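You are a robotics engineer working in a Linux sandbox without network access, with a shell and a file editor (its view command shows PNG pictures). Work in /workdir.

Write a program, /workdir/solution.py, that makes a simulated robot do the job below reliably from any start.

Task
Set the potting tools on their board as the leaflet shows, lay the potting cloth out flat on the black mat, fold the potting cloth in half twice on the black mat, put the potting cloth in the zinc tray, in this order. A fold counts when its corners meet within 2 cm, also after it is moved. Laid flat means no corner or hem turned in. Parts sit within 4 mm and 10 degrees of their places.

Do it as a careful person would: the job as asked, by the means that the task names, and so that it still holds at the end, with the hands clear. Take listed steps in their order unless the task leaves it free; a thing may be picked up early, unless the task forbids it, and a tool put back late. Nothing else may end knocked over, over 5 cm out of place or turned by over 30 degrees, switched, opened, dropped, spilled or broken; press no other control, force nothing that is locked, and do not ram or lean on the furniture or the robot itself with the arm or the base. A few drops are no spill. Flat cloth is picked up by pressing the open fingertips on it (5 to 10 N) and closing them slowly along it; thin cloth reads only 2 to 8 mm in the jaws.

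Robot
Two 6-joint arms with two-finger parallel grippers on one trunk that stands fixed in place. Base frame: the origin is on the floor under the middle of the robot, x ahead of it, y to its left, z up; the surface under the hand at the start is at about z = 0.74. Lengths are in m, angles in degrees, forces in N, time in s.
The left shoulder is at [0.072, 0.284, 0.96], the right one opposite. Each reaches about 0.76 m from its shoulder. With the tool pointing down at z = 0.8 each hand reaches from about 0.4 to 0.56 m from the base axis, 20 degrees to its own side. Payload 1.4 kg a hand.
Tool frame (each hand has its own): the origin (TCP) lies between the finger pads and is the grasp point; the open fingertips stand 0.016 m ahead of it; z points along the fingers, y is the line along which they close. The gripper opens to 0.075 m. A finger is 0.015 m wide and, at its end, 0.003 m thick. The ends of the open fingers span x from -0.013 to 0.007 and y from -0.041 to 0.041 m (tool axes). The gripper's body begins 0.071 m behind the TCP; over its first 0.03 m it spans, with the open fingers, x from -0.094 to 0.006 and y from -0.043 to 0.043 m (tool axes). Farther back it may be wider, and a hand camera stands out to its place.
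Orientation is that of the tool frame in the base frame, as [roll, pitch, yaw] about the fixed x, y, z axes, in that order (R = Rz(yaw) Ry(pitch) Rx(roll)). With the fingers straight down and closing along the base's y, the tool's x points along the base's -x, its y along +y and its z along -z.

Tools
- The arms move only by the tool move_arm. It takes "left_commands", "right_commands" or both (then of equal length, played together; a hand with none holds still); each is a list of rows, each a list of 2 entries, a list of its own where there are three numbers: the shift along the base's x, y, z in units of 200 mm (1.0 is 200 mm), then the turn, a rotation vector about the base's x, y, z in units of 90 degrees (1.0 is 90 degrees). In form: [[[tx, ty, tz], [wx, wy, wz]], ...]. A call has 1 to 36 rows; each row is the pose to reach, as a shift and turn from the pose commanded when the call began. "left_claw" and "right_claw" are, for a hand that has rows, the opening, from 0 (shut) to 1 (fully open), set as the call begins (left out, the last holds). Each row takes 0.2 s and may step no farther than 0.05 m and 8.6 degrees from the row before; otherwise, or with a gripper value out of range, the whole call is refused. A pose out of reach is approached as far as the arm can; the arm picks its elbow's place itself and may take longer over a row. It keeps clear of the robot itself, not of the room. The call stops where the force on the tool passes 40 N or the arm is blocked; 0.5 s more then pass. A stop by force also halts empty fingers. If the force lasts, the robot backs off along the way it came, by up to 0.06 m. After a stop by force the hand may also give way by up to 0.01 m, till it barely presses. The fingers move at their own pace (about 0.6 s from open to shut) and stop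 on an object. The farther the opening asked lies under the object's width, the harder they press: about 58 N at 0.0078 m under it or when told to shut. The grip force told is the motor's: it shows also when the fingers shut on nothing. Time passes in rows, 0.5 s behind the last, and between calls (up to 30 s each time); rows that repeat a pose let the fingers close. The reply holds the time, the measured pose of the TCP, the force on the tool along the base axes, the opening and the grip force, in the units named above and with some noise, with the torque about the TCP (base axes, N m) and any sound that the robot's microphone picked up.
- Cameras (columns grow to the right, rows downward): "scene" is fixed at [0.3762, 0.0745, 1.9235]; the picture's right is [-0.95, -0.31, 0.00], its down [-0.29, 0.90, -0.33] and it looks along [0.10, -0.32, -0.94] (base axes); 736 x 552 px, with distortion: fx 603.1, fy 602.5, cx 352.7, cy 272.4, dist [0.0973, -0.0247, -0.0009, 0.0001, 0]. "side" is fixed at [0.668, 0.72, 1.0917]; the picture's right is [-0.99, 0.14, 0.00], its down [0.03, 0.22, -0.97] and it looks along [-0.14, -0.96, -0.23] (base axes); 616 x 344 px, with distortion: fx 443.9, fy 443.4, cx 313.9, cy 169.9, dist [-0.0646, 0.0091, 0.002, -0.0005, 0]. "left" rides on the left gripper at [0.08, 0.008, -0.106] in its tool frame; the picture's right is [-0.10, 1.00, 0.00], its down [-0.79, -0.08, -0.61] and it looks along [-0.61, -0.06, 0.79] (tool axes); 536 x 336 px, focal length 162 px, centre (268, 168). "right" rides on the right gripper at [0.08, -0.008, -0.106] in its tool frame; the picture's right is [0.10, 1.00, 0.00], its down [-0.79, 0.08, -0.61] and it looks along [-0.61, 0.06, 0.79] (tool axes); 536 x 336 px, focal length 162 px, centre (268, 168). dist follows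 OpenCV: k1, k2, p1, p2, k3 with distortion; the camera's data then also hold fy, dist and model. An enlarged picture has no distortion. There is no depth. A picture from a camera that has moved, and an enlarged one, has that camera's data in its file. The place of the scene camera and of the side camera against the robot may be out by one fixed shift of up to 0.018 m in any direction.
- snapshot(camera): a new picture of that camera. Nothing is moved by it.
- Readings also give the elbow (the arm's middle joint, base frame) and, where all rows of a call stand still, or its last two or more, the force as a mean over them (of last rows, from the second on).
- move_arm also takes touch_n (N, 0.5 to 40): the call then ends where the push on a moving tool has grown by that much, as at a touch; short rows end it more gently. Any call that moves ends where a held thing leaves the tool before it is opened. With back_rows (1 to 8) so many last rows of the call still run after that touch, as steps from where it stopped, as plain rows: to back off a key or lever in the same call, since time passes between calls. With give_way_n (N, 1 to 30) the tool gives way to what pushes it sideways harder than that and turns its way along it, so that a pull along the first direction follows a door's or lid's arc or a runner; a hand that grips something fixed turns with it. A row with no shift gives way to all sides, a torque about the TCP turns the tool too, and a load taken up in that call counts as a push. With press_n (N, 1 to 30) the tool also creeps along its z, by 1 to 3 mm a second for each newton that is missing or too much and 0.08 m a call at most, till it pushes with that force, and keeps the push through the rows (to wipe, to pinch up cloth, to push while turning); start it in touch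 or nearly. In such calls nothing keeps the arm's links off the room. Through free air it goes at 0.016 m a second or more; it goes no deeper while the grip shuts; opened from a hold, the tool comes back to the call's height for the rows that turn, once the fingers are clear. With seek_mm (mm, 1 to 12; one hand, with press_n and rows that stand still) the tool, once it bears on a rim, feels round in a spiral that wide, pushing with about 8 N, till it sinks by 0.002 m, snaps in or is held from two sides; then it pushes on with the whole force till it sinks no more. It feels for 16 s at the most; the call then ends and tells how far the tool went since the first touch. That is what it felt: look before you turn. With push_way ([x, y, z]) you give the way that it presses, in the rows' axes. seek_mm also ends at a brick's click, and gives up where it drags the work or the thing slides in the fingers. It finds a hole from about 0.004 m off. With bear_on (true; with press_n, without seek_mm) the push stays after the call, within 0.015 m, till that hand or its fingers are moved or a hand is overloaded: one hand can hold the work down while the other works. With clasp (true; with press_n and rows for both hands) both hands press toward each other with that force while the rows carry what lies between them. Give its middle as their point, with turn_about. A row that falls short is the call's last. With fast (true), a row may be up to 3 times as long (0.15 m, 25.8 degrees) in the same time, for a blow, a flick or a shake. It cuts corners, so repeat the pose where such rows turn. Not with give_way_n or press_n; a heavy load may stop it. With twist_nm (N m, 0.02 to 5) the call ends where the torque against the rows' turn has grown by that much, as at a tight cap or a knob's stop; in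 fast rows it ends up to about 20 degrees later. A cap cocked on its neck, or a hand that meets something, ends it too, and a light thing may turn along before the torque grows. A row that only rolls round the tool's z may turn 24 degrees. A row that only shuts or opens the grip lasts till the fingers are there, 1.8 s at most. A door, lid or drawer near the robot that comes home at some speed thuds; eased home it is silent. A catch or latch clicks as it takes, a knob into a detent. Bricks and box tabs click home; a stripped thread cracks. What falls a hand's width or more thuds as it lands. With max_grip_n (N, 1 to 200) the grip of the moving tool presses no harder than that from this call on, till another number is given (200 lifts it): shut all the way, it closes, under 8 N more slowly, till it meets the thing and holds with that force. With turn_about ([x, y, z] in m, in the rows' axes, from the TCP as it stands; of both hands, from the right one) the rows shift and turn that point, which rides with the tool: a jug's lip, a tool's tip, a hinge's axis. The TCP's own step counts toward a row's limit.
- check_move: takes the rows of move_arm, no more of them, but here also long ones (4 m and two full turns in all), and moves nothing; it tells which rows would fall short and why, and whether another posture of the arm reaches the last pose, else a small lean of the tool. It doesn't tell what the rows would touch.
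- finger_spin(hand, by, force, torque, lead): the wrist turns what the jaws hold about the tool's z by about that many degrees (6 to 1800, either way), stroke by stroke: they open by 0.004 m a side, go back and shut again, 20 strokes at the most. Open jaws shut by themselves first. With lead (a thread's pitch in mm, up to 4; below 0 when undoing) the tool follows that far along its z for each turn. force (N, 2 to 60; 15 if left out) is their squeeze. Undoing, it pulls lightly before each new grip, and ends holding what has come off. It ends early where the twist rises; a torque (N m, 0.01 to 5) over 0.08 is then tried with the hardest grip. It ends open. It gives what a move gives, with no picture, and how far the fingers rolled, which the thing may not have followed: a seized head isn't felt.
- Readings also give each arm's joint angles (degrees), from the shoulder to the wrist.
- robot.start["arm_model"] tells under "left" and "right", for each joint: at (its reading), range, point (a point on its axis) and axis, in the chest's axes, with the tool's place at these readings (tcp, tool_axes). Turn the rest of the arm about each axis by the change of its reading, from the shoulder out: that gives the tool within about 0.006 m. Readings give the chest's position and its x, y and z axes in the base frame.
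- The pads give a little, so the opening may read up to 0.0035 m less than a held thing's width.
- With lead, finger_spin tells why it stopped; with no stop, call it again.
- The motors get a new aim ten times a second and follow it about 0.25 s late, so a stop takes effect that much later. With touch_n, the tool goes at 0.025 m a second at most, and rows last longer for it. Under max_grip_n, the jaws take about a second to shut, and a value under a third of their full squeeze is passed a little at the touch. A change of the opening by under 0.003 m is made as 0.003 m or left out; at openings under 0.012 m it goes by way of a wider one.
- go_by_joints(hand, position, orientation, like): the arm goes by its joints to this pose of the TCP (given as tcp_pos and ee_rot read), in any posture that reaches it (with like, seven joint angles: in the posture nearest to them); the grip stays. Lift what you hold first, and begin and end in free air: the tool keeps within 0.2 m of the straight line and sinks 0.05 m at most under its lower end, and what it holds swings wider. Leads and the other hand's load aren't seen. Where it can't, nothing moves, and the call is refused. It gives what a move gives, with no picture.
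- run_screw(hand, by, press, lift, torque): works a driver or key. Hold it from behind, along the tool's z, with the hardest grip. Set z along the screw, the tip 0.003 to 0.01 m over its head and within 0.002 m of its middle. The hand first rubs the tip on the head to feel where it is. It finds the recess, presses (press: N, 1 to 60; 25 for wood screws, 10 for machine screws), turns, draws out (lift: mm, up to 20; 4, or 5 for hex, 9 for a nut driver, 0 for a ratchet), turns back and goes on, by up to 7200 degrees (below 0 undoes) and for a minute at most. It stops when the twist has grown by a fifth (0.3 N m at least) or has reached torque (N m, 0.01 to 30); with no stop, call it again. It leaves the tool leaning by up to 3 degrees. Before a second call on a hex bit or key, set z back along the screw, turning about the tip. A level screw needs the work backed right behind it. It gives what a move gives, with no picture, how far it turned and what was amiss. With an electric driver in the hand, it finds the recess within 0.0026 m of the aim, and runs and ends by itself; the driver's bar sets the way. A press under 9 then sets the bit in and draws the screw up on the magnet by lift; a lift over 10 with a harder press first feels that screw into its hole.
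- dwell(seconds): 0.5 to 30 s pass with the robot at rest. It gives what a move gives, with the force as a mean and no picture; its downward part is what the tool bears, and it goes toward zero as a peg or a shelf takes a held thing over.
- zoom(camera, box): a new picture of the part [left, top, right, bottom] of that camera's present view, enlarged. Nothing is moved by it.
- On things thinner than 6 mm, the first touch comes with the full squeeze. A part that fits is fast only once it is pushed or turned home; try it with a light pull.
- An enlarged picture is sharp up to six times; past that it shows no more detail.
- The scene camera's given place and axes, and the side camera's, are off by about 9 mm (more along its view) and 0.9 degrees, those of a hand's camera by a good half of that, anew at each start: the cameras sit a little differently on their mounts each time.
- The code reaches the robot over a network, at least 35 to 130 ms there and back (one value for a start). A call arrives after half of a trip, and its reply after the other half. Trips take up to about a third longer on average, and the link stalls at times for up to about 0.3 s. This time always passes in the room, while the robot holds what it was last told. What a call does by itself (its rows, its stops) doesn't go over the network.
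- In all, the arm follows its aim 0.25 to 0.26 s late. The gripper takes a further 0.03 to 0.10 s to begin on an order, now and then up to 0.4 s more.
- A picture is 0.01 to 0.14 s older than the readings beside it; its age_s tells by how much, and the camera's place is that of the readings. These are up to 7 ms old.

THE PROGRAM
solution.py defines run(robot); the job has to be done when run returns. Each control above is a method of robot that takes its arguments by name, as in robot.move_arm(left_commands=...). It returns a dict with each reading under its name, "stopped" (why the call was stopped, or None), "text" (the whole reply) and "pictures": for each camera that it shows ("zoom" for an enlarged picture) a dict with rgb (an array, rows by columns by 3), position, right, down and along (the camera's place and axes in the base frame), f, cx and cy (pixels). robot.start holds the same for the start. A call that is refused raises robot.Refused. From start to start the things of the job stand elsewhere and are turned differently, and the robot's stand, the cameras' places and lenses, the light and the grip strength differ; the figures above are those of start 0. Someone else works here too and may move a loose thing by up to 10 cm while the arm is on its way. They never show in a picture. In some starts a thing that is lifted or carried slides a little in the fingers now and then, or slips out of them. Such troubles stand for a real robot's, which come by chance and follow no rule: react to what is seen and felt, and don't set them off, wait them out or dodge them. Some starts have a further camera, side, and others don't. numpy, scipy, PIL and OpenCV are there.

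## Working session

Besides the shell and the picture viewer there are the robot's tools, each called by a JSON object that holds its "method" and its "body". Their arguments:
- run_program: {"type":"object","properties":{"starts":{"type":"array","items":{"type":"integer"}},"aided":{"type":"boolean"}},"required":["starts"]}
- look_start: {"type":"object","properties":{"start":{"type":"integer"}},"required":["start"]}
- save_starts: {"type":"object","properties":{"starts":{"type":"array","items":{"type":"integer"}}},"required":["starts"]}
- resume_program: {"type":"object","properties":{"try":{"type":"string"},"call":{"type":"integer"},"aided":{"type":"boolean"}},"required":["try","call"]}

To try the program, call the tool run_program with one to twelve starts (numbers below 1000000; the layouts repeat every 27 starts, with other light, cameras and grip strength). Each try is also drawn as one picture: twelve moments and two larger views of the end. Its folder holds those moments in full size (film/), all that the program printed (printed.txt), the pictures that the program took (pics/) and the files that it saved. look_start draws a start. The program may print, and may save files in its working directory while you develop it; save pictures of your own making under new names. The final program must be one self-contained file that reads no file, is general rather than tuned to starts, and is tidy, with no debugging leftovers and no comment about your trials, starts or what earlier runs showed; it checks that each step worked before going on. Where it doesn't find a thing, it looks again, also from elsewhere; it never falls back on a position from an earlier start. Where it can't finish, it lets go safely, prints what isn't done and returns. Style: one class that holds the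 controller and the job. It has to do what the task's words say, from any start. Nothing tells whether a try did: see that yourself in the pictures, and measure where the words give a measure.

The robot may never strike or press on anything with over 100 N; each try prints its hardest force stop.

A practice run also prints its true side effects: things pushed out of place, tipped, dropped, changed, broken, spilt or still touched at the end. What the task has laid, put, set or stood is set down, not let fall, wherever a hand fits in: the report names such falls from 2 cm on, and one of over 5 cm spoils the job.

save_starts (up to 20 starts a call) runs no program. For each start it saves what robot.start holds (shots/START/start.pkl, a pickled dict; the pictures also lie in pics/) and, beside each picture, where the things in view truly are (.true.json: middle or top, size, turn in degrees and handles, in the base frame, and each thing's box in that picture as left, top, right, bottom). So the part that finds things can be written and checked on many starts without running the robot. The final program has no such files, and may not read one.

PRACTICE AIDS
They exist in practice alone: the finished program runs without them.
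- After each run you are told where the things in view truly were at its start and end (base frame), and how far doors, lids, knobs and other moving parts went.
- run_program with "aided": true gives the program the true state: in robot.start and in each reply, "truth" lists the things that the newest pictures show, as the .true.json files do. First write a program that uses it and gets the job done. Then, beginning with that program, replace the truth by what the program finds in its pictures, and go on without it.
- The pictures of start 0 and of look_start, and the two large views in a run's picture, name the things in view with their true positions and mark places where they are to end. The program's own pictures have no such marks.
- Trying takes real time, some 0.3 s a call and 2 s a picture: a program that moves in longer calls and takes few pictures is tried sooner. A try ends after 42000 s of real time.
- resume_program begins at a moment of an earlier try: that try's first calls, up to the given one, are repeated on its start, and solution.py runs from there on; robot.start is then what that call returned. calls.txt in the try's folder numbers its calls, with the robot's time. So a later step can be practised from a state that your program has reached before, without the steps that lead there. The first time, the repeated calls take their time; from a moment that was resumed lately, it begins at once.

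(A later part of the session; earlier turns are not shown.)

```bash
cd /workdir && cat exp/devhead.py exp/d2.py mock.py fm.py tr.py
```

```text
import pickle, time, glob, os
from PIL import Image
np.set_printoptions(precision=3, suppress=True, linewidth=200)
LOG = open('dev.txt', 'w')
def log(*a):
    print(*a, file=LOG); LOG.flush()
def slim(cam):
    return {k: v for k, v in vars(cam).items() if k not in ('image', 'tones', 'maps')}
def things(r):
    return {t['name']: t for t in r['truth']}
class Counted:
    def __init__(s, robot):
        s._r = robot; s.start = robot.start; s.Refused = robot.Refused; s.n = 0; s.real = {}; s.truth = {t['name']: t for t in robot.start.get('truth', [])}
    def __getattr__(s, k):
        f = getattr(s._r, k)
        def g(**a):
            s.n += 1
            t0 = time.time(); r = f(**a); key = k + ('P' if 'press_n' in a else ''); s.real[key] = s.real.get(key, 0) + time.time() - t0
            if r.get('truth'): s.truth.update({t['name']: t for t in r['truth']})
            if r.get('stopped'): log('   [stop]', s.n, r['stopped'][:70])
            return r
        return g
def ck_key(r): return 'ck_%.1f_%.3f_%.3f' % (r['clock'], r['left_tcp_pos'][0], r['right_tcp_pos'][1])
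def checkpoint(j, name=''):
    j.reading = j.robot.dwell(seconds=0.5)
    d = {k: v for k, v in vars(j).items() if k not in ('robot', 'reading', 'sightings')}
    d['_n'] = j.robot.n; d['_pos'] = (j.reading['clock'], j.reading['left_tcp_pos'], j.reading['right_tcp_pos'])
    pickle.dump(d, open('ck_%d.pkl' % j.robot.n, 'wb')); log('CHECKPOINT', name, 'call', j.robot.n, 'clock', j.reading['clock'])
def restore(robot):
    r = robot.start; best = None
    for f in sorted(glob.glob('/workdir/runs/*/ck_*.pkl'))[::-1][:400]:
        d = pickle.load(open(f, 'rb')); c, l, rr = d['_pos']
        e = abs(c - r['clock']) * .01 + norm(np.subtract(l, r['left_tcp_pos'])) + norm(np.subtract(rr, r['right_tcp_pos']))
        if best is None or e < best[0]: best = (e, d, f)
        if e < 3e-4: break
    log('restored', best[2], best[0])
    j = PottingJob.__new__(PottingJob); vars(j).update(best[1]); j.robot = Counted(robot); j.robot.n = j._n; j.reading = r
    j.aim_lost=dict.fromkeys(HANDS,True)
    return j
def ortho_view(cam, T, half, res):
    xs = np.arange(-half, half, res) + res / 2
    X, Y = np.meshgrid(xs, xs[::-1]); return sample(cam.rgb, project(cam, apply(T, np.stack([X, Y, 0 * X], -1))))
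def box_round(cam, P, margin=8):
    u = project(cam, P); lo = u.min(0) - margin; hi = u.max(0) + margin; h, w = cam.rgb.shape[:2]
    return [max(0, lo[0]), max(0, lo[1]), min(w, hi[0]), min(h, hi[1])]
FRAMES = []
def frame(im, label=''):
    im = np.ascontiguousarray(im); cv2.putText(im, str(label), (4, 16), 0, .55, (255, 255, 0), 1)
    Image.fromarray(im).save('f_%03d.png' % len(FRAMES)); FRAMES.append(label)
def run(robot):
    j=PottingJob(Counted(robot))
    j.park(); j.survey(); m=j.calibrate(); j.dev_things=tray_things(j); log('calib',m.max()); checkpoint(j)
    rng=np.random.default_rng(0);trailing=None;fails=0
    for k in range(6):
        v=j.look_at_cloth();t=j.robot.truth['potting cloth'];keep_view(j,v,k)
        done=t['lies_open']>.96 and sum(c.own>.5 for c in v.corners)>=4
        g=None if done or k==5 else j.choose_grips(v,trailing,rng,.05+.15*fails)
        if g: v.marks=[x.point for x in g.values()]
        frame(draw_view(v,true_corners(j)),'%d %.2f %.2f'%(k,t['lies_open'],v.share))
        log('ROUND',k,t['lies_open'],np.round(true_corners(j)*1e3).astype(int).tolist(),'t %.0f'%j.reading['clock'])
        if done or k==5: break
        trailing=j.spread_once(v,g) if g else None
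        fails=fails+1 if trailing is None else 0
        j.park();checkpoint(j)
    times(j)
# kinematic stand-in for the robot: catches crashes and infeasible plans offline
exec(open('/workdir/dev.py').read())
import time
def log(*a):
    if VERB: print(*a)
VERB=True
def dev_hang(j): pass
def dev_end(j): pass
def TT(t,z=None):
    c=t.get('centre',t.get('top'));return flat_pose(c[0],c[1],c[2] if z is None else z,math.radians(t['yaw']))
def layout(i):
    t={}
    for k in (i%27+27,i%27):
        if k<40: t.update(truth(k))
    for f in glob.glob('/workdir/tmp/truth_%d.pkl'%(i%27)): t={**pickle.load(open(f,'rb')),**t}
    return t
class Mock:
    class Refused(Exception): pass
    def __init__(s,i):
        s.start=start(i);s.cmd={h:read_pose(s.start,h) for h in HANDS};s.gap={h:.075 for h in HANDS};s.clock=0;s.tex=None;s.width=.002;s.maxspan=9;s.calls=0;s.stuck={};s.far=0
    def read(s):
        r={'stopped':None,'clock':s.clock,'text':''};P={h:s.stuck.get(h,s.cmd[h]).copy() for h in HANDS}
        d=apply(P['left'],FINGERTIP)-apply(P['right'],FINGERTIP)
        if max(s.gap.values())<.005 and norm(d)>s.maxspan and P['left'][2,3]>1:
            for h in HANDS: P[h][:3,3]-=SIDE[h]*unit(d)*(norm(d)-s.maxspan)*.25
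        for h in HANDS:
            r[h+'_tcp_pos']=P[h][:3,3].tolist();r[h+'_ee_rot']=Rotation.from_matrix(P[h][:3,:3]).as_euler('xyz',degrees=True).tolist();r[h+'_finger_gap']=s.gap[h];r[h+'_ft_force']=[0,0,0];r[h+'_grip_force']=0;r[h+'_joint angles']=[0]*7
        return r
    def move_arm(s,**k):
        s.calls+=1
        for h in HANDS:
            rows=k.get(h+'_commands')
            if rows is None: continue
            assert 1<=len(rows)<=36;A=s.cmd[h];last=A;m=3 if k.get('fast') else 1
            for t,w in rows:
                T=pose(turn(np.array(w)*math.pi/2)@A[:3,:3],A[:3,3]+np.array(t)*.2);S=inverse(last)@T
                assert norm(S[:3,3])<=.05*m and norm(turn_of(S))<=math.radians(8.6)*m,('row too long',norm(S[:3,3]),norm(turn_of(S)));last=T
                s.far+=solve_arm(h,T)[1]<-.05 and h not in s.stuck
            s.cmd[h]=last;n=len(rows)
            if 'press_n' in k and h not in s.stuck:
                s.stuck[h]=last;s.cmd[h]=shifted(last,(k['press_n']+3)*give(h,solve_arm(h,last)[0])[1])
            elif 'press_n' not in k: s.stuck.pop(h,0)
            if h+'_claw' in k: s.gap[h]=max(s.width,k[h+'_claw']*.075)
        s.clock+=.2*n+.6;return s.read()
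    def go_by_joints(s,hand,position,orientation,like=None):
        s.cmd[hand]=pose(Rotation.from_euler('xyz',orientation,degrees=True).as_matrix(),position);s.stuck.pop(hand,0);s.clock+=1;return s.read()
    def dwell(s,seconds): s.clock+=seconds;return s.read()
    def cam(s,name,box=None):
        p=dict(s.start['pictures'][name]);h,w=p['rgb'].shape[:2]
        if name in HANDS:
            T=s.cmd[name]@MOUNT[name];p.update(position=T[:3,3],right=T[:3,0],down=T[:3,1],along=T[:3,2])
        if box is not None:
            assert box[2]>box[0] and box[3]>box[1] and box[0]>=0 and box[1]>=0 and box[2]<=w and box[3]<=h,box
            k=min(736/(box[2]-box[0]),736/(box[3]-box[1]));w,h=int(k*(box[2]-box[0])),int(k*(box[3]-box[1]))
            p.update(f=p['f']*k,fy=p.get('fy',p['f'])*k,cx=(p['cx']-box[0])*k,cy=(p['cy']-box[1])*k,dist=None)
        c=camera_of(p);P=on_plane(c,np.stack(np.meshgrid(np.arange(w),np.arange(h)),-1),MAT_Z)
        p['rgb']=sample(s.tex,(P[...,:2]-s.org)/.001);return p
    def snapshot(s,camera): return {'pictures':{camera:s.cam(camera)}}
    def zoom(s,camera,box): return {'pictures':{'zoom':s.cam(camera,box)}}
def mock_job(i):
    r=Mock(i);j=PottingJob(r);t=layout(i)
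    j.band={h:np.zeros(6) for h in HANDS};j.calibrated=True;j.scene_pose=j.scene.T;j.gains={k:np.ones(3) for k in j.gains}
    j.park()
    j.mat=TT(t['black mat'],MAT_Z);j.board=TT(t['tool board'],BOARD_Z);j.tray=TT(t['zinc tray'],TRAY_Z)
    return j,t
def board_talls(j):
    return {n:[solid(j.board@pose(p=[x,y,h/2-.01]),(0,0,h/2),r)] for n,x,y,r,h in (('blower',.041,.136,.025,.112),('bottle',-.043,.136,.021,.126),('spool',.041,.066,.019,.05),('tub',-.043,.066,.025,.047))}
def paint(j,rgb=None,mask=None,shift=(0,0),yaw=0):
    r=j.robot;r.org=j.mat[:2,3]-.6;G=lift_to(plan_points(j.mat[:2,3],.6),MAT_Z);tex=np.zeros(G.shape,np.uint8);tex[:]=TABLE_GREEN
    tex[(np.abs(apply(inverse(j.mat),G)[...,:2])<MAT_HALF).all(2)]=(75,73,75)
    if rgb is not None:
        px=(apply(inverse(flat_pose(*(j.mat[:2,3]+shift),0,yaw)),G)[...,:2])/.001+len(rgb)/2
        m=sample(mask,px)>.5;tex[m]=sample(rgb,px)[m]
    r.tex=tex
def saved_cloth(f):
    rgb=np.array(Image.open(f).convert('RGB'))[::-1].copy();c=NS(rgb=rgb);develop(c,colour_gain(rgb))
    unk=np.zeros((600,600),bool);unk[:,:62]=1
    unk|=cv2.dilate(cv2.morphologyEx(((c.tones[...,0]>.24)&(c.tones[...,2]<4.75)).astype(np.uint8),cv2.MORPH_OPEN,np.ones((25,25),np.uint8)),np.ones((9,9),np.uint8))>0
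    return np.clip(c.image,0,255).astype(np.uint8),cloth_view(np.zeros(2),c.tones,unk).mask
import sys,glob,os
from tools_m import montage
d=sorted(glob.glob('/workdir/runs/*'));k=os.path.basename(d[-1])[:3] if len(sys.argv)<4 else sys.argv[3]
ds=[x for x in d if os.path.basename(x).startswith(k)]
cols=int(sys.argv[1]) if len(sys.argv)>1 else 3; sc=float(sys.argv[2]) if len(sys.argv)>2 else .7
F=[];L=[]
for x in ds:
    print('==',x[14:]);print(open(x+'/dev.txt').read()[-(9000//len(ds)):])
    f=sorted(glob.glob(x+'/f_*.png'));F+=f;L+=['\n\n'+x[18:]]*len(f)
print(len(F),'frames')
if F: montage(F,'/workdir/tmp/m.png',cols,sc,L)
import json,pickle,glob,numpy as np
def truth(i):
    T={}
    for f in glob.glob(f'/workdir/shots/{i}/pics/*.true.json'):
        for t in json.load(open(f))['things']:
            if t['name'] not in T or 'scene' in f: T[t['name']]=t
    return T
def start(i): return pickle.load(open(f'/workdir/shots/{i}/start.pkl','rb'))
```

```bash
cd /workdir && sed -n 1,140p src/p_cloth.py; cat exp/clib.py
```

```text
    # ------------------------------------------------------------ handling the cloth

    def zoom_on(self, name, points):
        """An enlarged picture that holds these points."""
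        if name in HANDS:
            whole = NS(T=self.where(name) @ true_mount(name, self.errors[name]), **HAND_LENS)
        else:
            whole = moved_camera(self.scene, self.scene_pose)
        pixels, size = project(whole, points), 2 * whole.c + 1 if name in HANDS else whole.rgb.shape[1::-1]
        return self.picture(name, [*np.clip(pixels.min(0), 0, np.subtract(size, 30)), *np.clip(pixels.max(0), 30, size)])

    def look_at_cloth(self, name="scene", near=None, half=0.36):
        """The cloth as a camera shows it round the mat or round a place, or None."""
        grid = lift_to(plan_points(self.mat[:2, 3] if near is None else near, half), MAT_Z + 0.002)
        cam = self.zoom_on(name, grid[::len(grid) - 1, ::len(grid) - 1].reshape(-1, 3))
        hidden = cam.covered.astype(np.uint8)
        paint_hull(hidden, cam, apply(self.board, box_corners([0, 0, -0.01], [*BOARD_HALF + 0.003, 0.011])))
        for part in [s for parts in self.dev_things.values() for s in parts]:
            paint_hull(hidden, cam, apply(part.T, box_corners([0, 0, 0], part.half + part.radius * np.array([1, 1, 0]))))
        pixels = project(cam, grid)
        tones, unknown = sample(cam.tones, pixels), (sample(hidden, pixels) > 0) | ~in_view(cam, pixels)
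        unknown[[0, -1]] = unknown[:, [0, -1]] = True
        unknown |= apply(inverse(self.table_frame()), grid)[..., 0] < -MAT_HALF[0] - 0.012
        on_mat = (np.abs(apply(inverse(self.mat), grid)[..., :2]) < MAT_HALF).all(2)
        bare = on_mat & ~unknown & (tones[..., 0] - tones[..., 1] < 0.13)
        if bare.sum() > 2000:
            tones[..., :2] -= np.median(tones[bare], 0)[:2] - 0.02
        view = cloth_view(grid[0, 0, :2], tones, unknown, near)
        if view: view.rgb = sample(cam.rgb, pixels); view.tones = tones; view.unk = unknown  # DEV
        return view

    def pinch_options(self, hand, point, along, gap, play=0.2, moves=()):
        """Tool poses that set both fingertips on the mat, closing about along a heading, and can go on by these moves; and their costs."""
        options = [(off, hand_axes(along + off + side, lean)) for off in np.unique([-play, 0, play])
                   for side in (-math.pi / 2, math.pi / 2) for lean in np.radians(np.arange(-28, 41, 4))]
        T = tip_poses(np.array([R for _, R in options]), lift_to(point, MAT_Z))
        slack, room = self.pose_quality(hand, T, gap, skip=("table", OTHER[hand]))
        for move in [pose(p=0.05 * UP), *moves]:
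            slack = np.minimum(slack, self.angles_for(hand, move @ T)[1])
        return T, (3 * np.abs([off for off, _ in options]) + 4 * (1 + T[:, 2, 2]) + 4 * np.maximum(0.25 - slack, 0)
                   + 60 * np.maximum(0.025 - room, 0) + 50 * ((slack < 0.03) | (room < 0.006)))

    def pinch_pose(self, hand, point, along, gap, play=0.2):
        T, cost = self.pinch_options(hand, point, along, gap, play)
        return T[cost.argmin()], float(cost.min())

    def pinch_pair(self, points, along, gap, moves=()):
        """Poses for both hands to pinch at their points side by side, and their cost."""
        (A, a), (B, b) = (self.pinch_options(h, points[h], along, gap, 0.0, moves) for h in HANDS)
        i, k = np.nonzero(a[:, None] + b < 50)
        if not len(i):
            return None, math.inf
        apart = np.min([self.arms_apart({"left": move @ A[i], "right": move @ B[k]}, gap) for move in [np.eye(4), *moves]], 0)
        cost = a[i] + b[k] + 60 * np.maximum(0.025 - apart, 0) + 50 * (apart < 0.006)
        return {"left": A[i[cost.argmin()]], "right": B[k[cost.argmin()]]}, float(cost.min())

    def work_jaws(self, hands, gap, rows=1, **options):
        """Sets the opening while the arms keep their aim."""
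        call = {}
        for h in hands:
            call[h + "_commands"], call[h + "_claw"] = [[[0, 0, 0], [0, 0, 0]]] * rows, min(1.0, gap / FULL_GAP)
        self.reading = self.robot.move_arm(**call, **options)
        for h in hands:
            self.aim_lost[h] = bool(self.aim_lost[h] or self.reading["stopped"] or "press_n" in options)

    def push(self, hand, force):
        """Options of a move that keep the fingertips pressed straight down."""
        return {"press_n": force, "push_way": unit(give(hand, self.motor_angles(hand))[1]).tolist()}

    def touch_down(self, hand, T, gap, force):
        """Sets the open fingertips on the cloth and presses them on it."""
        self.follow({hand: [shifted(T, 0.012 * UP)]}, 0.03)
        self.settle(hand, shifted(T, 0.012 * UP), 0.0015, 2)
        self.follow({hand: [shifted(T, 0.001 * UP)]}, 0.008, free=False, still=0)
        self.trail = [self.tip(hand)]  # DEV
        q = self.angles_for(hand, shifted(T, -0.001 * UP))[0]
        self.play({hand: [q + force * give(hand, q)[0]]})
        self.work_jaws([hand], gap, 2, **self.push(hand, force))
        self.trail.append(self.tip(hand))  # DEV

    def pinch(self, hand, T, gap, lift=0.025):
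        """Presses the open fingertips on the cloth and shuts them slowly; tells whether they hold cloth."""
        self.touch_down(hand, T, gap, 7)
        for grip in (6, 25):
            self.work_jaws([hand], 0, max_grip_n=grip, **self.push(hand, 7))
            self.trail.append(self.tip(hand))  # DEV
        self.follow({hand: [shifted(self.where(hand), lift * UP)]}, 0.015)
        log('   pinch', hand, 'lean', round(np.degrees(np.arccos(-T[2, 2]))), self.gap(hand), np.round((np.array(self.trail + [self.tip(hand)]) - apply(T, FINGERTIP)) * 1e3).astype(int).tolist())  # DEV
        return self.holds_cloth(hand)

    def stroke(self, hand, T, by, gap, force=3):
        """Presses the fingertips on the cloth and draws it along the mat."""
        self.travel(hand, shifted(T, 0.05 * UP), gap, still=0)
        self.touch_down(hand, T, gap, force)
        self.play({hand: self.line(hand, shifted(self.where(hand), lift_to(by, 0.0)), 0.01)}, **self.push(hand, force))
        self.trail.append(self.tip(hand))  # DEV
        self.follow({hand: [shifted(self.where(hand), 0.05 * UP)]}, 0.02, still=0)
        log('   stroke', hand, np.round(by * 1e3), np.round((np.array(self.trail + [self.tip(hand)]) - apply(T, FINGERTIP)) * 1e3).astype(int).tolist())  # DEV

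    def holds_cloth(self, hand):
        return 0.001 < self.gap(hand) < 0.02

    def let_go(self, hands, gap=0.04):
        self.work_jaws(hands, gap)
        self.follow({h: [shifted(self.where(h), 0.07 * UP)] for h in hands}, 0.025, still=0)

    def stretch(self, longest):
        """Draws the hands apart until the cloth between them is taut; gives the length that it has between them."""
        poses = {h: self.where(h) for h in HANDS}
        span = self.tip("left") - self.tip("right")
        wanted = reached = norm(span)
        while wanted < longest and wanted - reached < 0.02 and all(map(self.holds_cloth, HANDS)):
            wanted += 0.03
            self.follow({h: [shifted(poses[h], SIDE[h] * unit(span) * (wanted - norm(span)) / 2)] for h in HANDS}, 0.02, free=False)
            reached = norm(self.tip("left") - self.tip("right"))
        log('   stretch %.3f -> %.3f %.3f' % (norm(span), wanted, reached), self.gap('left'), self.gap('right'))  # DEV
        return reached - 0.6 * (wanted - reached)

    # ------------------------------------------------------------ laying the cloth down

    def ground_costs(self):
        """A map of how unfit each place round the mat is for the cloth, and one of the room that a hand has there."""
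        grid = box_grid(self.mat[:2, 3], (0.6, 0.6), 0.01, MAT_Z + 0.008)
        parts = self.furniture()
        tall = [s for name, group in self.dev_things.items() for s in group if s.half[2] > 0.015]

        def away(solids, z=0.0):
            return np.min([distance_to(s, grid + z * UP) for s in solids] + [np.ones(len(grid))], 0)

        def within(distance, margin):
            return np.clip(1 - distance / margin, 0, 1)

        off_mat = distance_to(solid(self.mat, (*MAT_HALF, 0.1)), grid)
        platform = away([solid(pose(p=PLATFORM[0]), PLATFORM[1] + [0, 0, 0.1])])
        front = apply(inverse(self.table_frame()), grid)[:, 0] + MAT_HALF[0] + 0.012
        cost = (np.clip(off_mat / 0.015 + 0.5, 0, 1) + 8 * np.maximum(off_mat, 0) + 6 * within(away(parts["tray"]), 0.015)
                + 15 * within(away(parts["board"]), 0.02) + 15 * within(away(tall), 0.06) + 6 * within(platform, 0.02)
                + 6 * within(away(parts["leaflet"], 0.03), 0.02) + 4 * within(front, 0.01))
        room = np.min([away(parts["tray"] + parts["board"]), away(tall) - 0.03, platform - 0.02, front + 0.01], 0)
def draw_view(v,truth=None):
    im=np.ascontiguousarray(v.rgb[::-1]);H=im.shape[0]
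    def px(p): q=(np.asarray(p)[:2]-v.origin)/PLAN_STEP;return int(q[0]),int(H-1-q[1])
    for c in v.corners:
        col=(0,255,0) if c.own>.5 else (255,128,0) if c.own>.1 else (0,128,255)
        for s in c.sides: cv2.line(im,px(c.tip),px(c.tip+.02*s),col,1)
    if truth is not None:
        for k,p in enumerate(truth): cv2.putText(im,str(k),px(p),0,.5,(0,255,255))
    for p in getattr(v,'marks',[]): cv2.circle(im,px(p),3,(255,0,255),-1)
    return im[60:-60,60:-60]
def true_corners(j): return np.array(j.robot.truth['potting cloth']['own_corners'])
def top(j,label=''):
    if not hasattr(j,'backdrop'): j.backdrop=None
    v=j.look_at_cloth();t=j.robot.truth['potting cloth'];C=true_corners(j)
    frame(draw_view(v,C),'%s %.2f %.2f'%(label,t['lies_open'],v.share))
    log(label,'corners',np.round(C*1e3).astype(int).tolist(),t['lies_open'],t['top_z'],'t %.0f'%j.reading['clock'],'n',j.robot.n)
    return v,C
def side(j,label='',name='side',box=None):
    frame(j.picture(name,box).rgb,label)
    log(label,'corners',np.round(true_corners(j)*1e3).astype(int).tolist(),'tips',j.tip('left'),j.tip('right'),j.gap('left'),j.gap('right'))
def side_zoom(j,label,p,half=.08):
    c=camera_of(j.robot.snapshot(camera='side')['pictures']['side']);side(j,label,'side',box_round(c,box_corners(p,half),0))
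def hem_pinch(j,h,tip,u,n,gap=.035,inset=.006,end=.009):
    for k in range(3):
        p=tip+u*(gap/2+end)+n*(inset+.003*k)
        T,c=j.pinch_pose(h,p,heading(u),gap,.1);ok=j.pinch(h,T,gap)
        log(h,'pinch cost %.1f'%c,'lean',round(np.degrees(np.arccos(-T[2,2]))),ok,j.gap(h),(j.pressed-apply(T,FINGERTIP))*1e3,(j.shut-apply(T,FINGERTIP))*1e3,(j.tip(h)-j.shut)*1e3)
        frame(j.picture(h,[188,90,348,190]).rgb,'lift')
        if ok: return True
        j.work_jaws([h],gap)
def dev_hang(j):
    j.robot.snapshot(camera='left');log('   hang',np.round(true_corners(j)*1e3).astype(int).tolist(),j.tip('left'),j.tip('right'))
def dev_end(j): pass
def tray_things(j):
    T=j.robot.truth;d={}
    for n,t in T.items():
        if 'size' in t and any(k in n for k in ('bottle','blower','tub','spool')): d[n]=[solid(pose(p=t['centre']),(0,0,t['size'][2]/2),t['size'][0]/2)]
        elif 'mini' in n: d[n]=[solid(flat_pose(*t['centre'],math.radians(t['yaw'])),np.array(t['size'])/2)]
    return d
def keep_view(j,v,k):
    pickle.dump(dict(origin=v.origin,tones=v.tones.astype(np.float16),unk=v.unk,rgb=v.rgb,truth=j.robot.truth['potting cloth']),open('v_%s.pkl'%k,'wb'))
def times(j): log('real',{k:round(v) for k,v in j.robot.real.items()},'cpu %.0f'%time.process_time())
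def near_view(j,p,label,half=.07):
    v=j.look_at_cloth('scene',np.asarray(p)[:2],half);frame(cv2.resize(v.rgb[::-1],None,fx=2,fy=2),label);return v
def nearest_hand(j,p,along,gap):
    o={h:j.pinch_pose(h,p[:2],along,gap) for h in HANDS};h=min(o,key=lambda h:o[h][1]+norm(p[:2]-SHOULDER[h][:2]));return h,o[h][0],o[h][1]
def misfit(j):
    C=true_corners(j);d={(a,b):round(norm(C[a]-C[b])*1e3) for a,b in itertools.combinations(range(4),2)};return {k:v for k,v in d.items() if v<90}
def sidepic(j,label,p,half=.2):
    if 'side' in j.gains:
        c=camera_of(j.robot.snapshot(camera='side')['pictures']['side']);frame(cv2.resize(j.picture('side',box_round(c,box_corners(p,half),0)).rgb,None,fx=.8,fy=.8),label)
def crease_fold(j,pts,along,L,ends,way,gap=.035,drag=.04,swing=0):
    axes={}
    for h,p in pts.items():
        T,c=j.pinch_pose(h,p,along,gap,.05);log(h,'cost',c);j.travel(h,shifted(T,.06*UP),gap,still=0)
        ok=j.pinch(h,T,gap);axes[h]=T[:3,:3]
        if not ok: return
    j.carry({h:[np.r_[p,MAT_Z+L+.035]] for h,p in pts.items()},free=False)
    mid=np.r_[np.mean(list(pts.values()),0),MAT_Z+L/2];sidepic(j,'hang',mid);dev_hang(j)
    R=turn([0,0,swing])
    log('lay',j.carry({h:j.lay_route(ends[h],way,L,drag) for h in pts},{h:[R@axes[h]]*5 for h in pts},free=False));sidepic(j,'laid',mid);dev_hang(j)
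    j.let_go(list(pts),gap);j.park();v,C=top(j,'fold');log(misfit(j));sidepic(j,'free',mid)
    return v,C
```

View /workdir/start0/pics/000_scene.png

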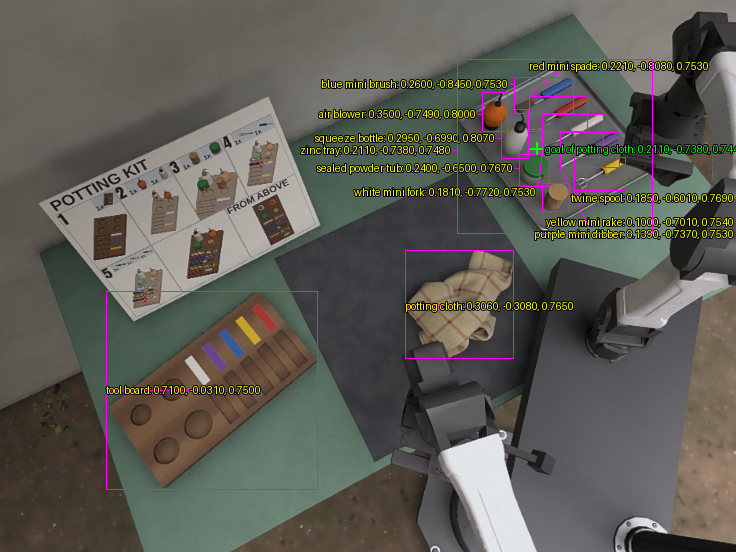

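```bash
cd /workdir && python3 - <<'E'
s=open('src/f_items.py').read()
s=s.replace('''    best = poses[np.argsort(-scores)[:keep]]
    for steps in (steps / 2, steps / 4):''','''    best = []
    while len(best) < keep and scores.max() > -1:
        best.append(poses[scores.argmax()])
        scores[np.linalg.norm(poses[:, :3, 3] - best[-1][:3, 3], axis=1) < steps[3] * (0.5 + 0.5 * len(best))] = -1
    for steps in (steps / 2, steps / 4):''')
s=s.replace("axes=np.eye(3), keep=6):\n    \"\"\"The pose where an item's","axes=np.eye(3), keep=8):\n    \"\"\"The pose where an item's")
open('src/f_items.py','w').write(s)
E
python3 t28.py
```

```text
air blower 0.98 [1.4 2.9 0.5] 103.3 0.95 0.1s
squeeze bottle 0.76 [-0.2  3.5  0.5] 0.2 0.75 0.1s
twine spool 1.06 [-1.   4.   0.5] 103.2 0.96 0.1s
powder tub 0.89 [-0.8  3.8  1. ] 102.8 0.93 0.1s
white fork 0.77 [2.7 0.2 0.5] 0.9 0.55 0.3s
purple dibber 0.76 [-2.7  2.1  0.5] 0.1 0.70 0.1s
blue brush 0.66 [-0.1  2.1  0.5] 0.8 0.74 0.1s
yellow rake 0.84 [-2.   2.2  0.5] 0.4 0.85 0.1s
red spade 0.79 [-2.2  2.7  0.5] 0.6 0.78 0.1s
air blower 0.96 [-1.  -1.2 -0.3] [-0.7  0.   0.4] 0.90 [0.74 0.27 0.85] 0.1s
air blower 0.95 [-2.3 -0.2 -0.2] [-0.1 -0.2  0. ] 0.90 [0.64 0.51 0.9 ] 0.1s
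squeeze bottle 0.83 [-6.   0.1  1.8] [-0.5  0.1  1.5] 0.76 [0.7  0.23 0.8 ] 0.1s
squeeze bottle 0.81 [-5.3 -2.3  1.6] [-0.2 -0.1 -0.5] 0.74 [0.59 0.61 0.89] 0.1s
sealed powder tub 0.84 [-3.2  0.7 -0.7] [-0.1  0.  -0.5] 0.86 [0.71 0.23 0.74] 0.0s
sealed powder tub 0.81 [-2.8  0.5 -1. ] [ 0.   0.1 -0. ] 0.76 [0.5  0.75 0.85] 0.0s
twine spool 1.05 [-3.   1.1 -1.7] [-0.2  0.  -0.1] 0.93 [0.86 0.24 0.91] 0.0s
twine spool 0.98 [-1.1  1.9 -1.2] [-0.   0.1 -0.1] 0.88 [0.53 0.96 1.04] 0.0s
red mini spade 0.65 [-5.7 -2.7 -1.7] [ 0.  -0.   0.2] 0.95 [0.85 0.18 2.46] 0.1s
red mini spade 0.99 [-3.2  3.2 -5.3] [-0.   0.  -0.3] 0.85 [0.18 0.27 0.87] 0.1s
white mini fork 0.45 [-4.8 -0.2 -2.8] [ 0. -0. -1.] 0.90 [0.83 0.17 2.38] 0.1s
white mini fork 0.66 [-2.7  5.8 -6.9] [0.  0.  0.7] 0.48 [0.27 0.42 1.46] 0.1s
yellow mini rake 0.67 [ -1.8   2.4 -11.7] [0. 0. 0.] 0.90 [0.8  0.27 2.28] 0.1s
yellow mini rake 1.00 [-4.4  5.9 -5. ] [-0.  -0.1 -0.4] 0.95 [0.23 0.36 1.  ] 0.1s
air blower 0.87 [-9.1 -8.  -1.2] [-0.9  0.1  0.6] 0.78 [0.61 0.27 0.19] 0.1s
squeeze bottle 0.78 [-6.7 -7.6 -1.7] [-0.6  0.1 -0.3] 0.74 [0.62 0.21 0.17] 0.1s
sealed powder tub 0.85 [-4.9 -7.1 -2.7] [-0.3 -0.1  0.2] 0.79 [0.7  0.16 0.22] 0.0s
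twine spool 1.00 [-3.7 -4.1 -3.4] [-0.3 -0.1  0.4] 0.85 [0.78 0.19 0.21] 0.1s
```

```bash
cd /workdir && python3 - <<'E'
import re
s=open('src/f_items.py').read()
s=s.replace('''    """A round thing; its frame lies in the middle of its foot."""
    grasps = [pose(R, [0, 0, grip_height] + 0.003 * R[:, 0]) for yaw in np.radians(np.arange(0, 360, 15))
              for R in (hand_axes(yaw, lean) for lean in np.radians([-26, -14, 0, 12, 24, 33, 42, 52]))]
    return kit_item(name, [*well, -WELL_DEPTH], parts, upright=True, rest=0.0, width=width, force=force,
                    grasps=np.array(grasps), tilts=[0.0], pointed=pointed)''','''    """A round thing; its frame lies on its axis, at the height where it is gripped."""
    grasps = [pose(R, 0.003 * R[:, 0]) for yaw in np.radians(np.arange(0, 360, 15))
              for R in (hand_axes(yaw, lean) for lean in np.radians([-26, -14, 0, 12, 24, 33, 42, 52]))]
    parts = [(colour, points - grip_height * UP) for colour, points in parts]
    return kit_item(name, [*well, grip_height - WELL_DEPTH], parts, upright=True, rest=grip_height, width=width, force=force,
                    opening=width + 0.014, grasps=np.array(grasps), tilts=np.eye(4)[None], pointed=pointed)''')
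s=s.replace('''    return kit_item(name, [SLOT_X, TAGS[tag], 0.009 - SLOT_DEPTH], parts, upright=False, rest=0.009, width=0.018, force=25,
                    grasps=np.array(grasps), tilts=np.radians([0, -9, 9, -17, 17]), pointed=head_turned)''','''    tilts = [pose(turn([a, 0, 0]), 0.008 * abs(a) * UP) for a in np.radians([0, -8, 8, -15, 15])]
    return kit_item(name, [SLOT_X, TAGS[tag], 0.009 - SLOT_DEPTH], parts, upright=False, rest=0.009, width=0.018, force=25,
                    opening=0.029, grasps=np.array(grasps), tilts=np.array(tilts), pointed=head_turned)''')
s=s.replace('''    item.bulk = np.concatenate(points)
    return item''','''    item.bulk = np.concatenate(points)
    balls = hand_balls(item.opening)
    ways = [item.grasps @ pose(p=-back * UP) for back in (-0.002, 0.02, 0.04)]
    item.grasps = item.grasps[np.min([least_distance(item.solids, placed(T, balls[:, :3]), balls[:, 3]) for T in ways], 0) > 0.001]
    return item''')
s=s.replace('''    middle = project(cam, placed(turns, np.linspace(SPOUT[:6].mean(0), SPOUT[6:].mean(0), 8)[2:]))''','''    middle = project(cam, placed(turns, np.linspace(SPOUT[:6].mean(0), SPOUT[6:].mean(0), 8)[2:] - BOTTLE_GRIP * UP))''')
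s=s.replace('''norm(apply(T, SPOUT[0]) - cam.T[:3, 3])''','''norm(apply(T, SPOUT[0] - BOTTLE_GRIP * UP) - cam.T[:3, 3])''')
s=s.replace("WELL_DEPTH, SLOT_DEPTH, SLOT_X = 0.009, 0.005, -0.040","WELL_DEPTH, SLOT_DEPTH, SLOT_X, BOTTLE_GRIP = 0.009, 0.005, -0.040, 0.055")
s=s.replace('("black", SPOUT)], 0.055,','("black", SPOUT)], BOTTLE_GRIP,')
open('src/f_items.py','w').write(s)
s=open('src/d_space.py').read()
s=s.replace('''    """For each of m sets of balls, the least distance to any of the solids."""
    least = np.full(len(centres), 0.2)''','''    """For each of m sets of balls, the least distance to any of the solids, up to 5 cm."""
    least = np.full(len(centres), 0.05)''')
open('src/d_space.py','w').write(s)
s=open('t28.py').read()
s=s.replace("shifted(T,[0,0,-x['size'][2]/2])","shifted(T,[0,0,it.rest-x['size'][2]/2])")
open('t28.py','w').write(s)
E
cat > /tmp/x.py <<'E'
exec(open('/workdir/mock.py').read())
for it in KIT:
    print(it.name,len(it.grasps),len(it.bulk),sorted(set(np.round(np.degrees(np.arcsin(-it.grasps[:,2,0]))).astype(int).tolist())))
z=[]
for i in range(40):
    t=truth(i).get('potting cloth')
    if t: z.append(t.get('top_z'))
print(z); print(truth(1)['potting cloth']); print(truth(1)['white mini fork']);print(truth(1)['tool board'])
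E
python3 /tmp/x.py; python3 t28.py | head -12; sed -n 1,125p src/e_cloth_vision.py | grep -n "^def\|return NS" 
```

```text
air blower 120 102 [-26, -14, 33, 42, 52]
squeeze bottle 89 114 [-26, -14, 33, 42, 52]
twine spool 192 63 [-26, -14, 0, 12, 24, 33, 42, 52]
powder tub 192 80 [-26, -14, 0, 12, 24, 33, 42, 52]
white fork 18 44 [-24, -16, -8, 0, 8, 16, 24, 32, 40]
purple dibber 18 56 [-24, -16, -8, 0, 8, 16, 24, 32, 40]
blue brush 18 50 [-24, -16, -8, 0, 8, 16, 24, 32, 40]
yellow rake 18 50 [-24, -16, -8, 0, 8, 16, 24, 32, 40]
red spade 18 52 [-24, -16, -8, 0, 8, 16, 24, 32, 40]
[0.802, 0.805, 0.83, 0.808, 0.814, 0.805, 0.817, 0.816, 0.817, 0.806, 0.806, 0.811, 0.811, 0.808, 0.806, 0.831, 0.815, 0.807, 0.826, 0.817, 0.806, 0.81, 0.817, 0.816, 0.844, 0.808, 0.828, 0.802, 0.805, 0.83, 0.808, 0.814, 0.805, 0.817, 0.816, 0.817, 0.806, 0.806, 0.811, 0.811]
{'name': 'potting cloth', 'centre': [0.44, 0.089, 0.764], 'corners': [[0.458, 0.184, 0.773], [0.339, 0.162, 0.743], [0.506, -0.05, 0.747], [0.554, 0.029, 0.743]], 'top_z': 0.805, 'own_corners': [[0.339, 0.162, 0.743], [0.428, 0.092, 0.743], [0.546, 0.012, 0.743], [0.366, 0.131, 0.77]], 'lies_open': 0.2, 'box': [281, 227, 394, 315]}
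{'name': 'white mini fork', 'centre': [0.474, -0.309, 0.753], 'size': [0.146, 0.018, 0.018], 'yaw': -13.0, 'tilt': 0, 'foot_top_z': [0.744, 0.762], 'box': [499, 252, 527, 316]}
{'name': 'tool board', 'centre': [0.442, 0.427, 0.751], 'size': [0.184, 0.35, 0.02], 'yaw': -147.0, 'tilt': 0, 'foot_top_z': [0.74, 0.763], 'box': [74, 180, 249, 324]}
air blower 0.98 [1.5 2.9 0.5] 103.3 0.95 0.1s
squeeze bottle 0.76 [-0.2  3.5  0.5] 0.2 0.75 0.1s
twine spool 1.06 [-1.   4.   0.5] 103.2 0.96 0.1s
powder tub 0.89 [-0.8  3.8  1. ] 102.8 0.93 0.1s
white fork 0.77 [2.7 0.2 0.5] 0.9 0.55 0.3s
purple dibber 0.76 [-2.7  2.1  0.5] 0.1 0.70 0.1s
blue brush 0.66 [-0.1  2.1  0.5] 0.8 0.74 0.1s
yellow rake 0.84 [-2.   2.2  0.5] 0.4 0.85 0.1s
red spade 0.79 [-2.2  2.7  0.5] 0.6 0.78 0.1s
air blower 0.96 [-1.  -0.7 -0.3] [-0.7  0.   0.3] 0.89 [0.85 0.24 0.85] 0.1s
air blower 0.95 [-2.5 -0.2 -0.1] [-0.  -0.2  0. ] 0.91 [0.72 0.57 0.9 ] 0.1s
squeeze bottle 0.83 [-6.   0.6  1.8] [-0.5  0.1  1.7] 0.77 [0.9  0.15 0.8 ] 0.1s
12:def across(v):
18:def map_value(ground, layer, points):
23:def plan_points(middle, half):
28:def plan_sample(view, layer, points):
32:def cloth_view(origin, tones, unknown, near=None):
58:def stripe_match(view, tip, sides, size=0.046):
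77:def outline_corners(view):
104:def grip_by_corner(view, corner, along, gap, play=0.5):
118:def hem_between(view, a, b):
```

```bash
cd /workdir && python3 - <<'E'
s=open('src/f_items.py').read()
a=s.index("    balls = hand_balls(item.opening)");b=s.index("    return item\n",a)
s=s[:a]+s[b:]
s=s.replace("0.009, 0.005, -0.040, 0.055","0.009, 0.005, -0.040, 0.061").replace("8))], 0.043, 0.049, 10)","8))], 0.046, 0.049, 10)")
open('src/f_items.py','w').write(s)
E
sed -n 1,57p src/e_cloth_vision.py
```

```text
# ---------------------------------------------------------------- seeing the cloth

CLOTH_SIDE = 0.376
STRIPE_PERIOD, STRIPE_WIDTH, STRIPE_INSETS = 0.047, 0.003, (0.005, 0.027)
PLAN_STEP = 0.001
PINCH_GAP, FOLD_GAP, HEM_INSET = 0.045, 0.06, 0.014
FOLD_DRAG, RIDGE = 0.03, 0.025


def across(v):
    """The level vector a quarter turn to the left."""
    v = np.asarray(v, float)
    return np.stack([-v[..., 1], v[..., 0]], -1)


def map_value(ground, layer, points):
    i = np.clip(np.round((np.asarray(points)[..., :2] - ground.origin) / 0.01).astype(int), 0, len(layer) - 1)
    return layer[i[..., 0], i[..., 1]]


def plan_points(middle, half):
    ticks = np.arange(-half, half, PLAN_STEP)
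    return np.stack(np.meshgrid(middle[0] + ticks, middle[1] + ticks), -1)


def plan_sample(view, layer, points):
    return sample(layer, (np.asarray(points)[..., :2] - view.origin) / PLAN_STEP)


def cloth_view(origin, tones, unknown, near=None):
    """The cloth in a plan of colour tones: its mask, its outline (anticlockwise, every 2 mm) and its stripes."""
    smooth = cv2.GaussianBlur(tones, (0, 0), 1.0)
    warm = (smooth[..., 0] - smooth[..., 1] > 0.17) & (smooth[..., 0] > 0.035) & (smooth[..., 0] < 0.6) & ~unknown
    warm = cv2.morphologyEx(warm.astype(np.uint8), cv2.MORPH_OPEN, np.ones((5, 5), np.uint8))
    contours = cv2.findContours(cv2.morphologyEx(warm, cv2.MORPH_CLOSE, np.ones((3, 3), np.uint8)), cv2.RETR_EXTERNAL,
                                cv2.CHAIN_APPROX_NONE)[0]
    contours = [c for c in contours if cv2.contourArea(c) > 0.002 / PLAN_STEP ** 2]
    if not contours:
        return None
    contour = max(contours, key=lambda c: cv2.contourArea(c) if near is None
                  else cv2.pointPolygonTest(c, ((near - origin) / PLAN_STEP).tolist(), True))
    mask = cv2.fillPoly(np.zeros_like(warm), [contour], 1).astype(np.float32)
    line = ndimage.gaussian_filter1d(contour[:, 0].astype(float), 1.5, axis=0, mode="wrap")
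    line = line if cv2.contourArea(contour, True) > 0 else line[::-1]
    run = np.r_[0, np.cumsum(np.linalg.norm(np.diff(line, axis=0, append=line[:1]), axis=1))]
    outline = np.stack([np.interp(np.arange(0, run[-1], 2.0), run[:-1], c, period=run[-1]) for c in line.T], 1)
    view = NS(origin=np.asarray(origin), mask=mask, red=smooth[..., 0].copy(), bright=smooth[..., 2].copy(),
              outline=origin + outline * PLAN_STEP, share=float(mask.sum()) * (PLAN_STEP / CLOTH_SIDE) ** 2,
              middle=origin + np.argwhere(mask).mean(0)[::-1] * PLAN_STEP,
              depth=cv2.distanceTransform(mask.astype(np.uint8), cv2.DIST_L2, 5) * PLAN_STEP,
              unknown=cv2.dilate(unknown.astype(np.float32), np.ones((9, 9), np.uint8)))
    view.corners = outline_corners(view)
    return view
```

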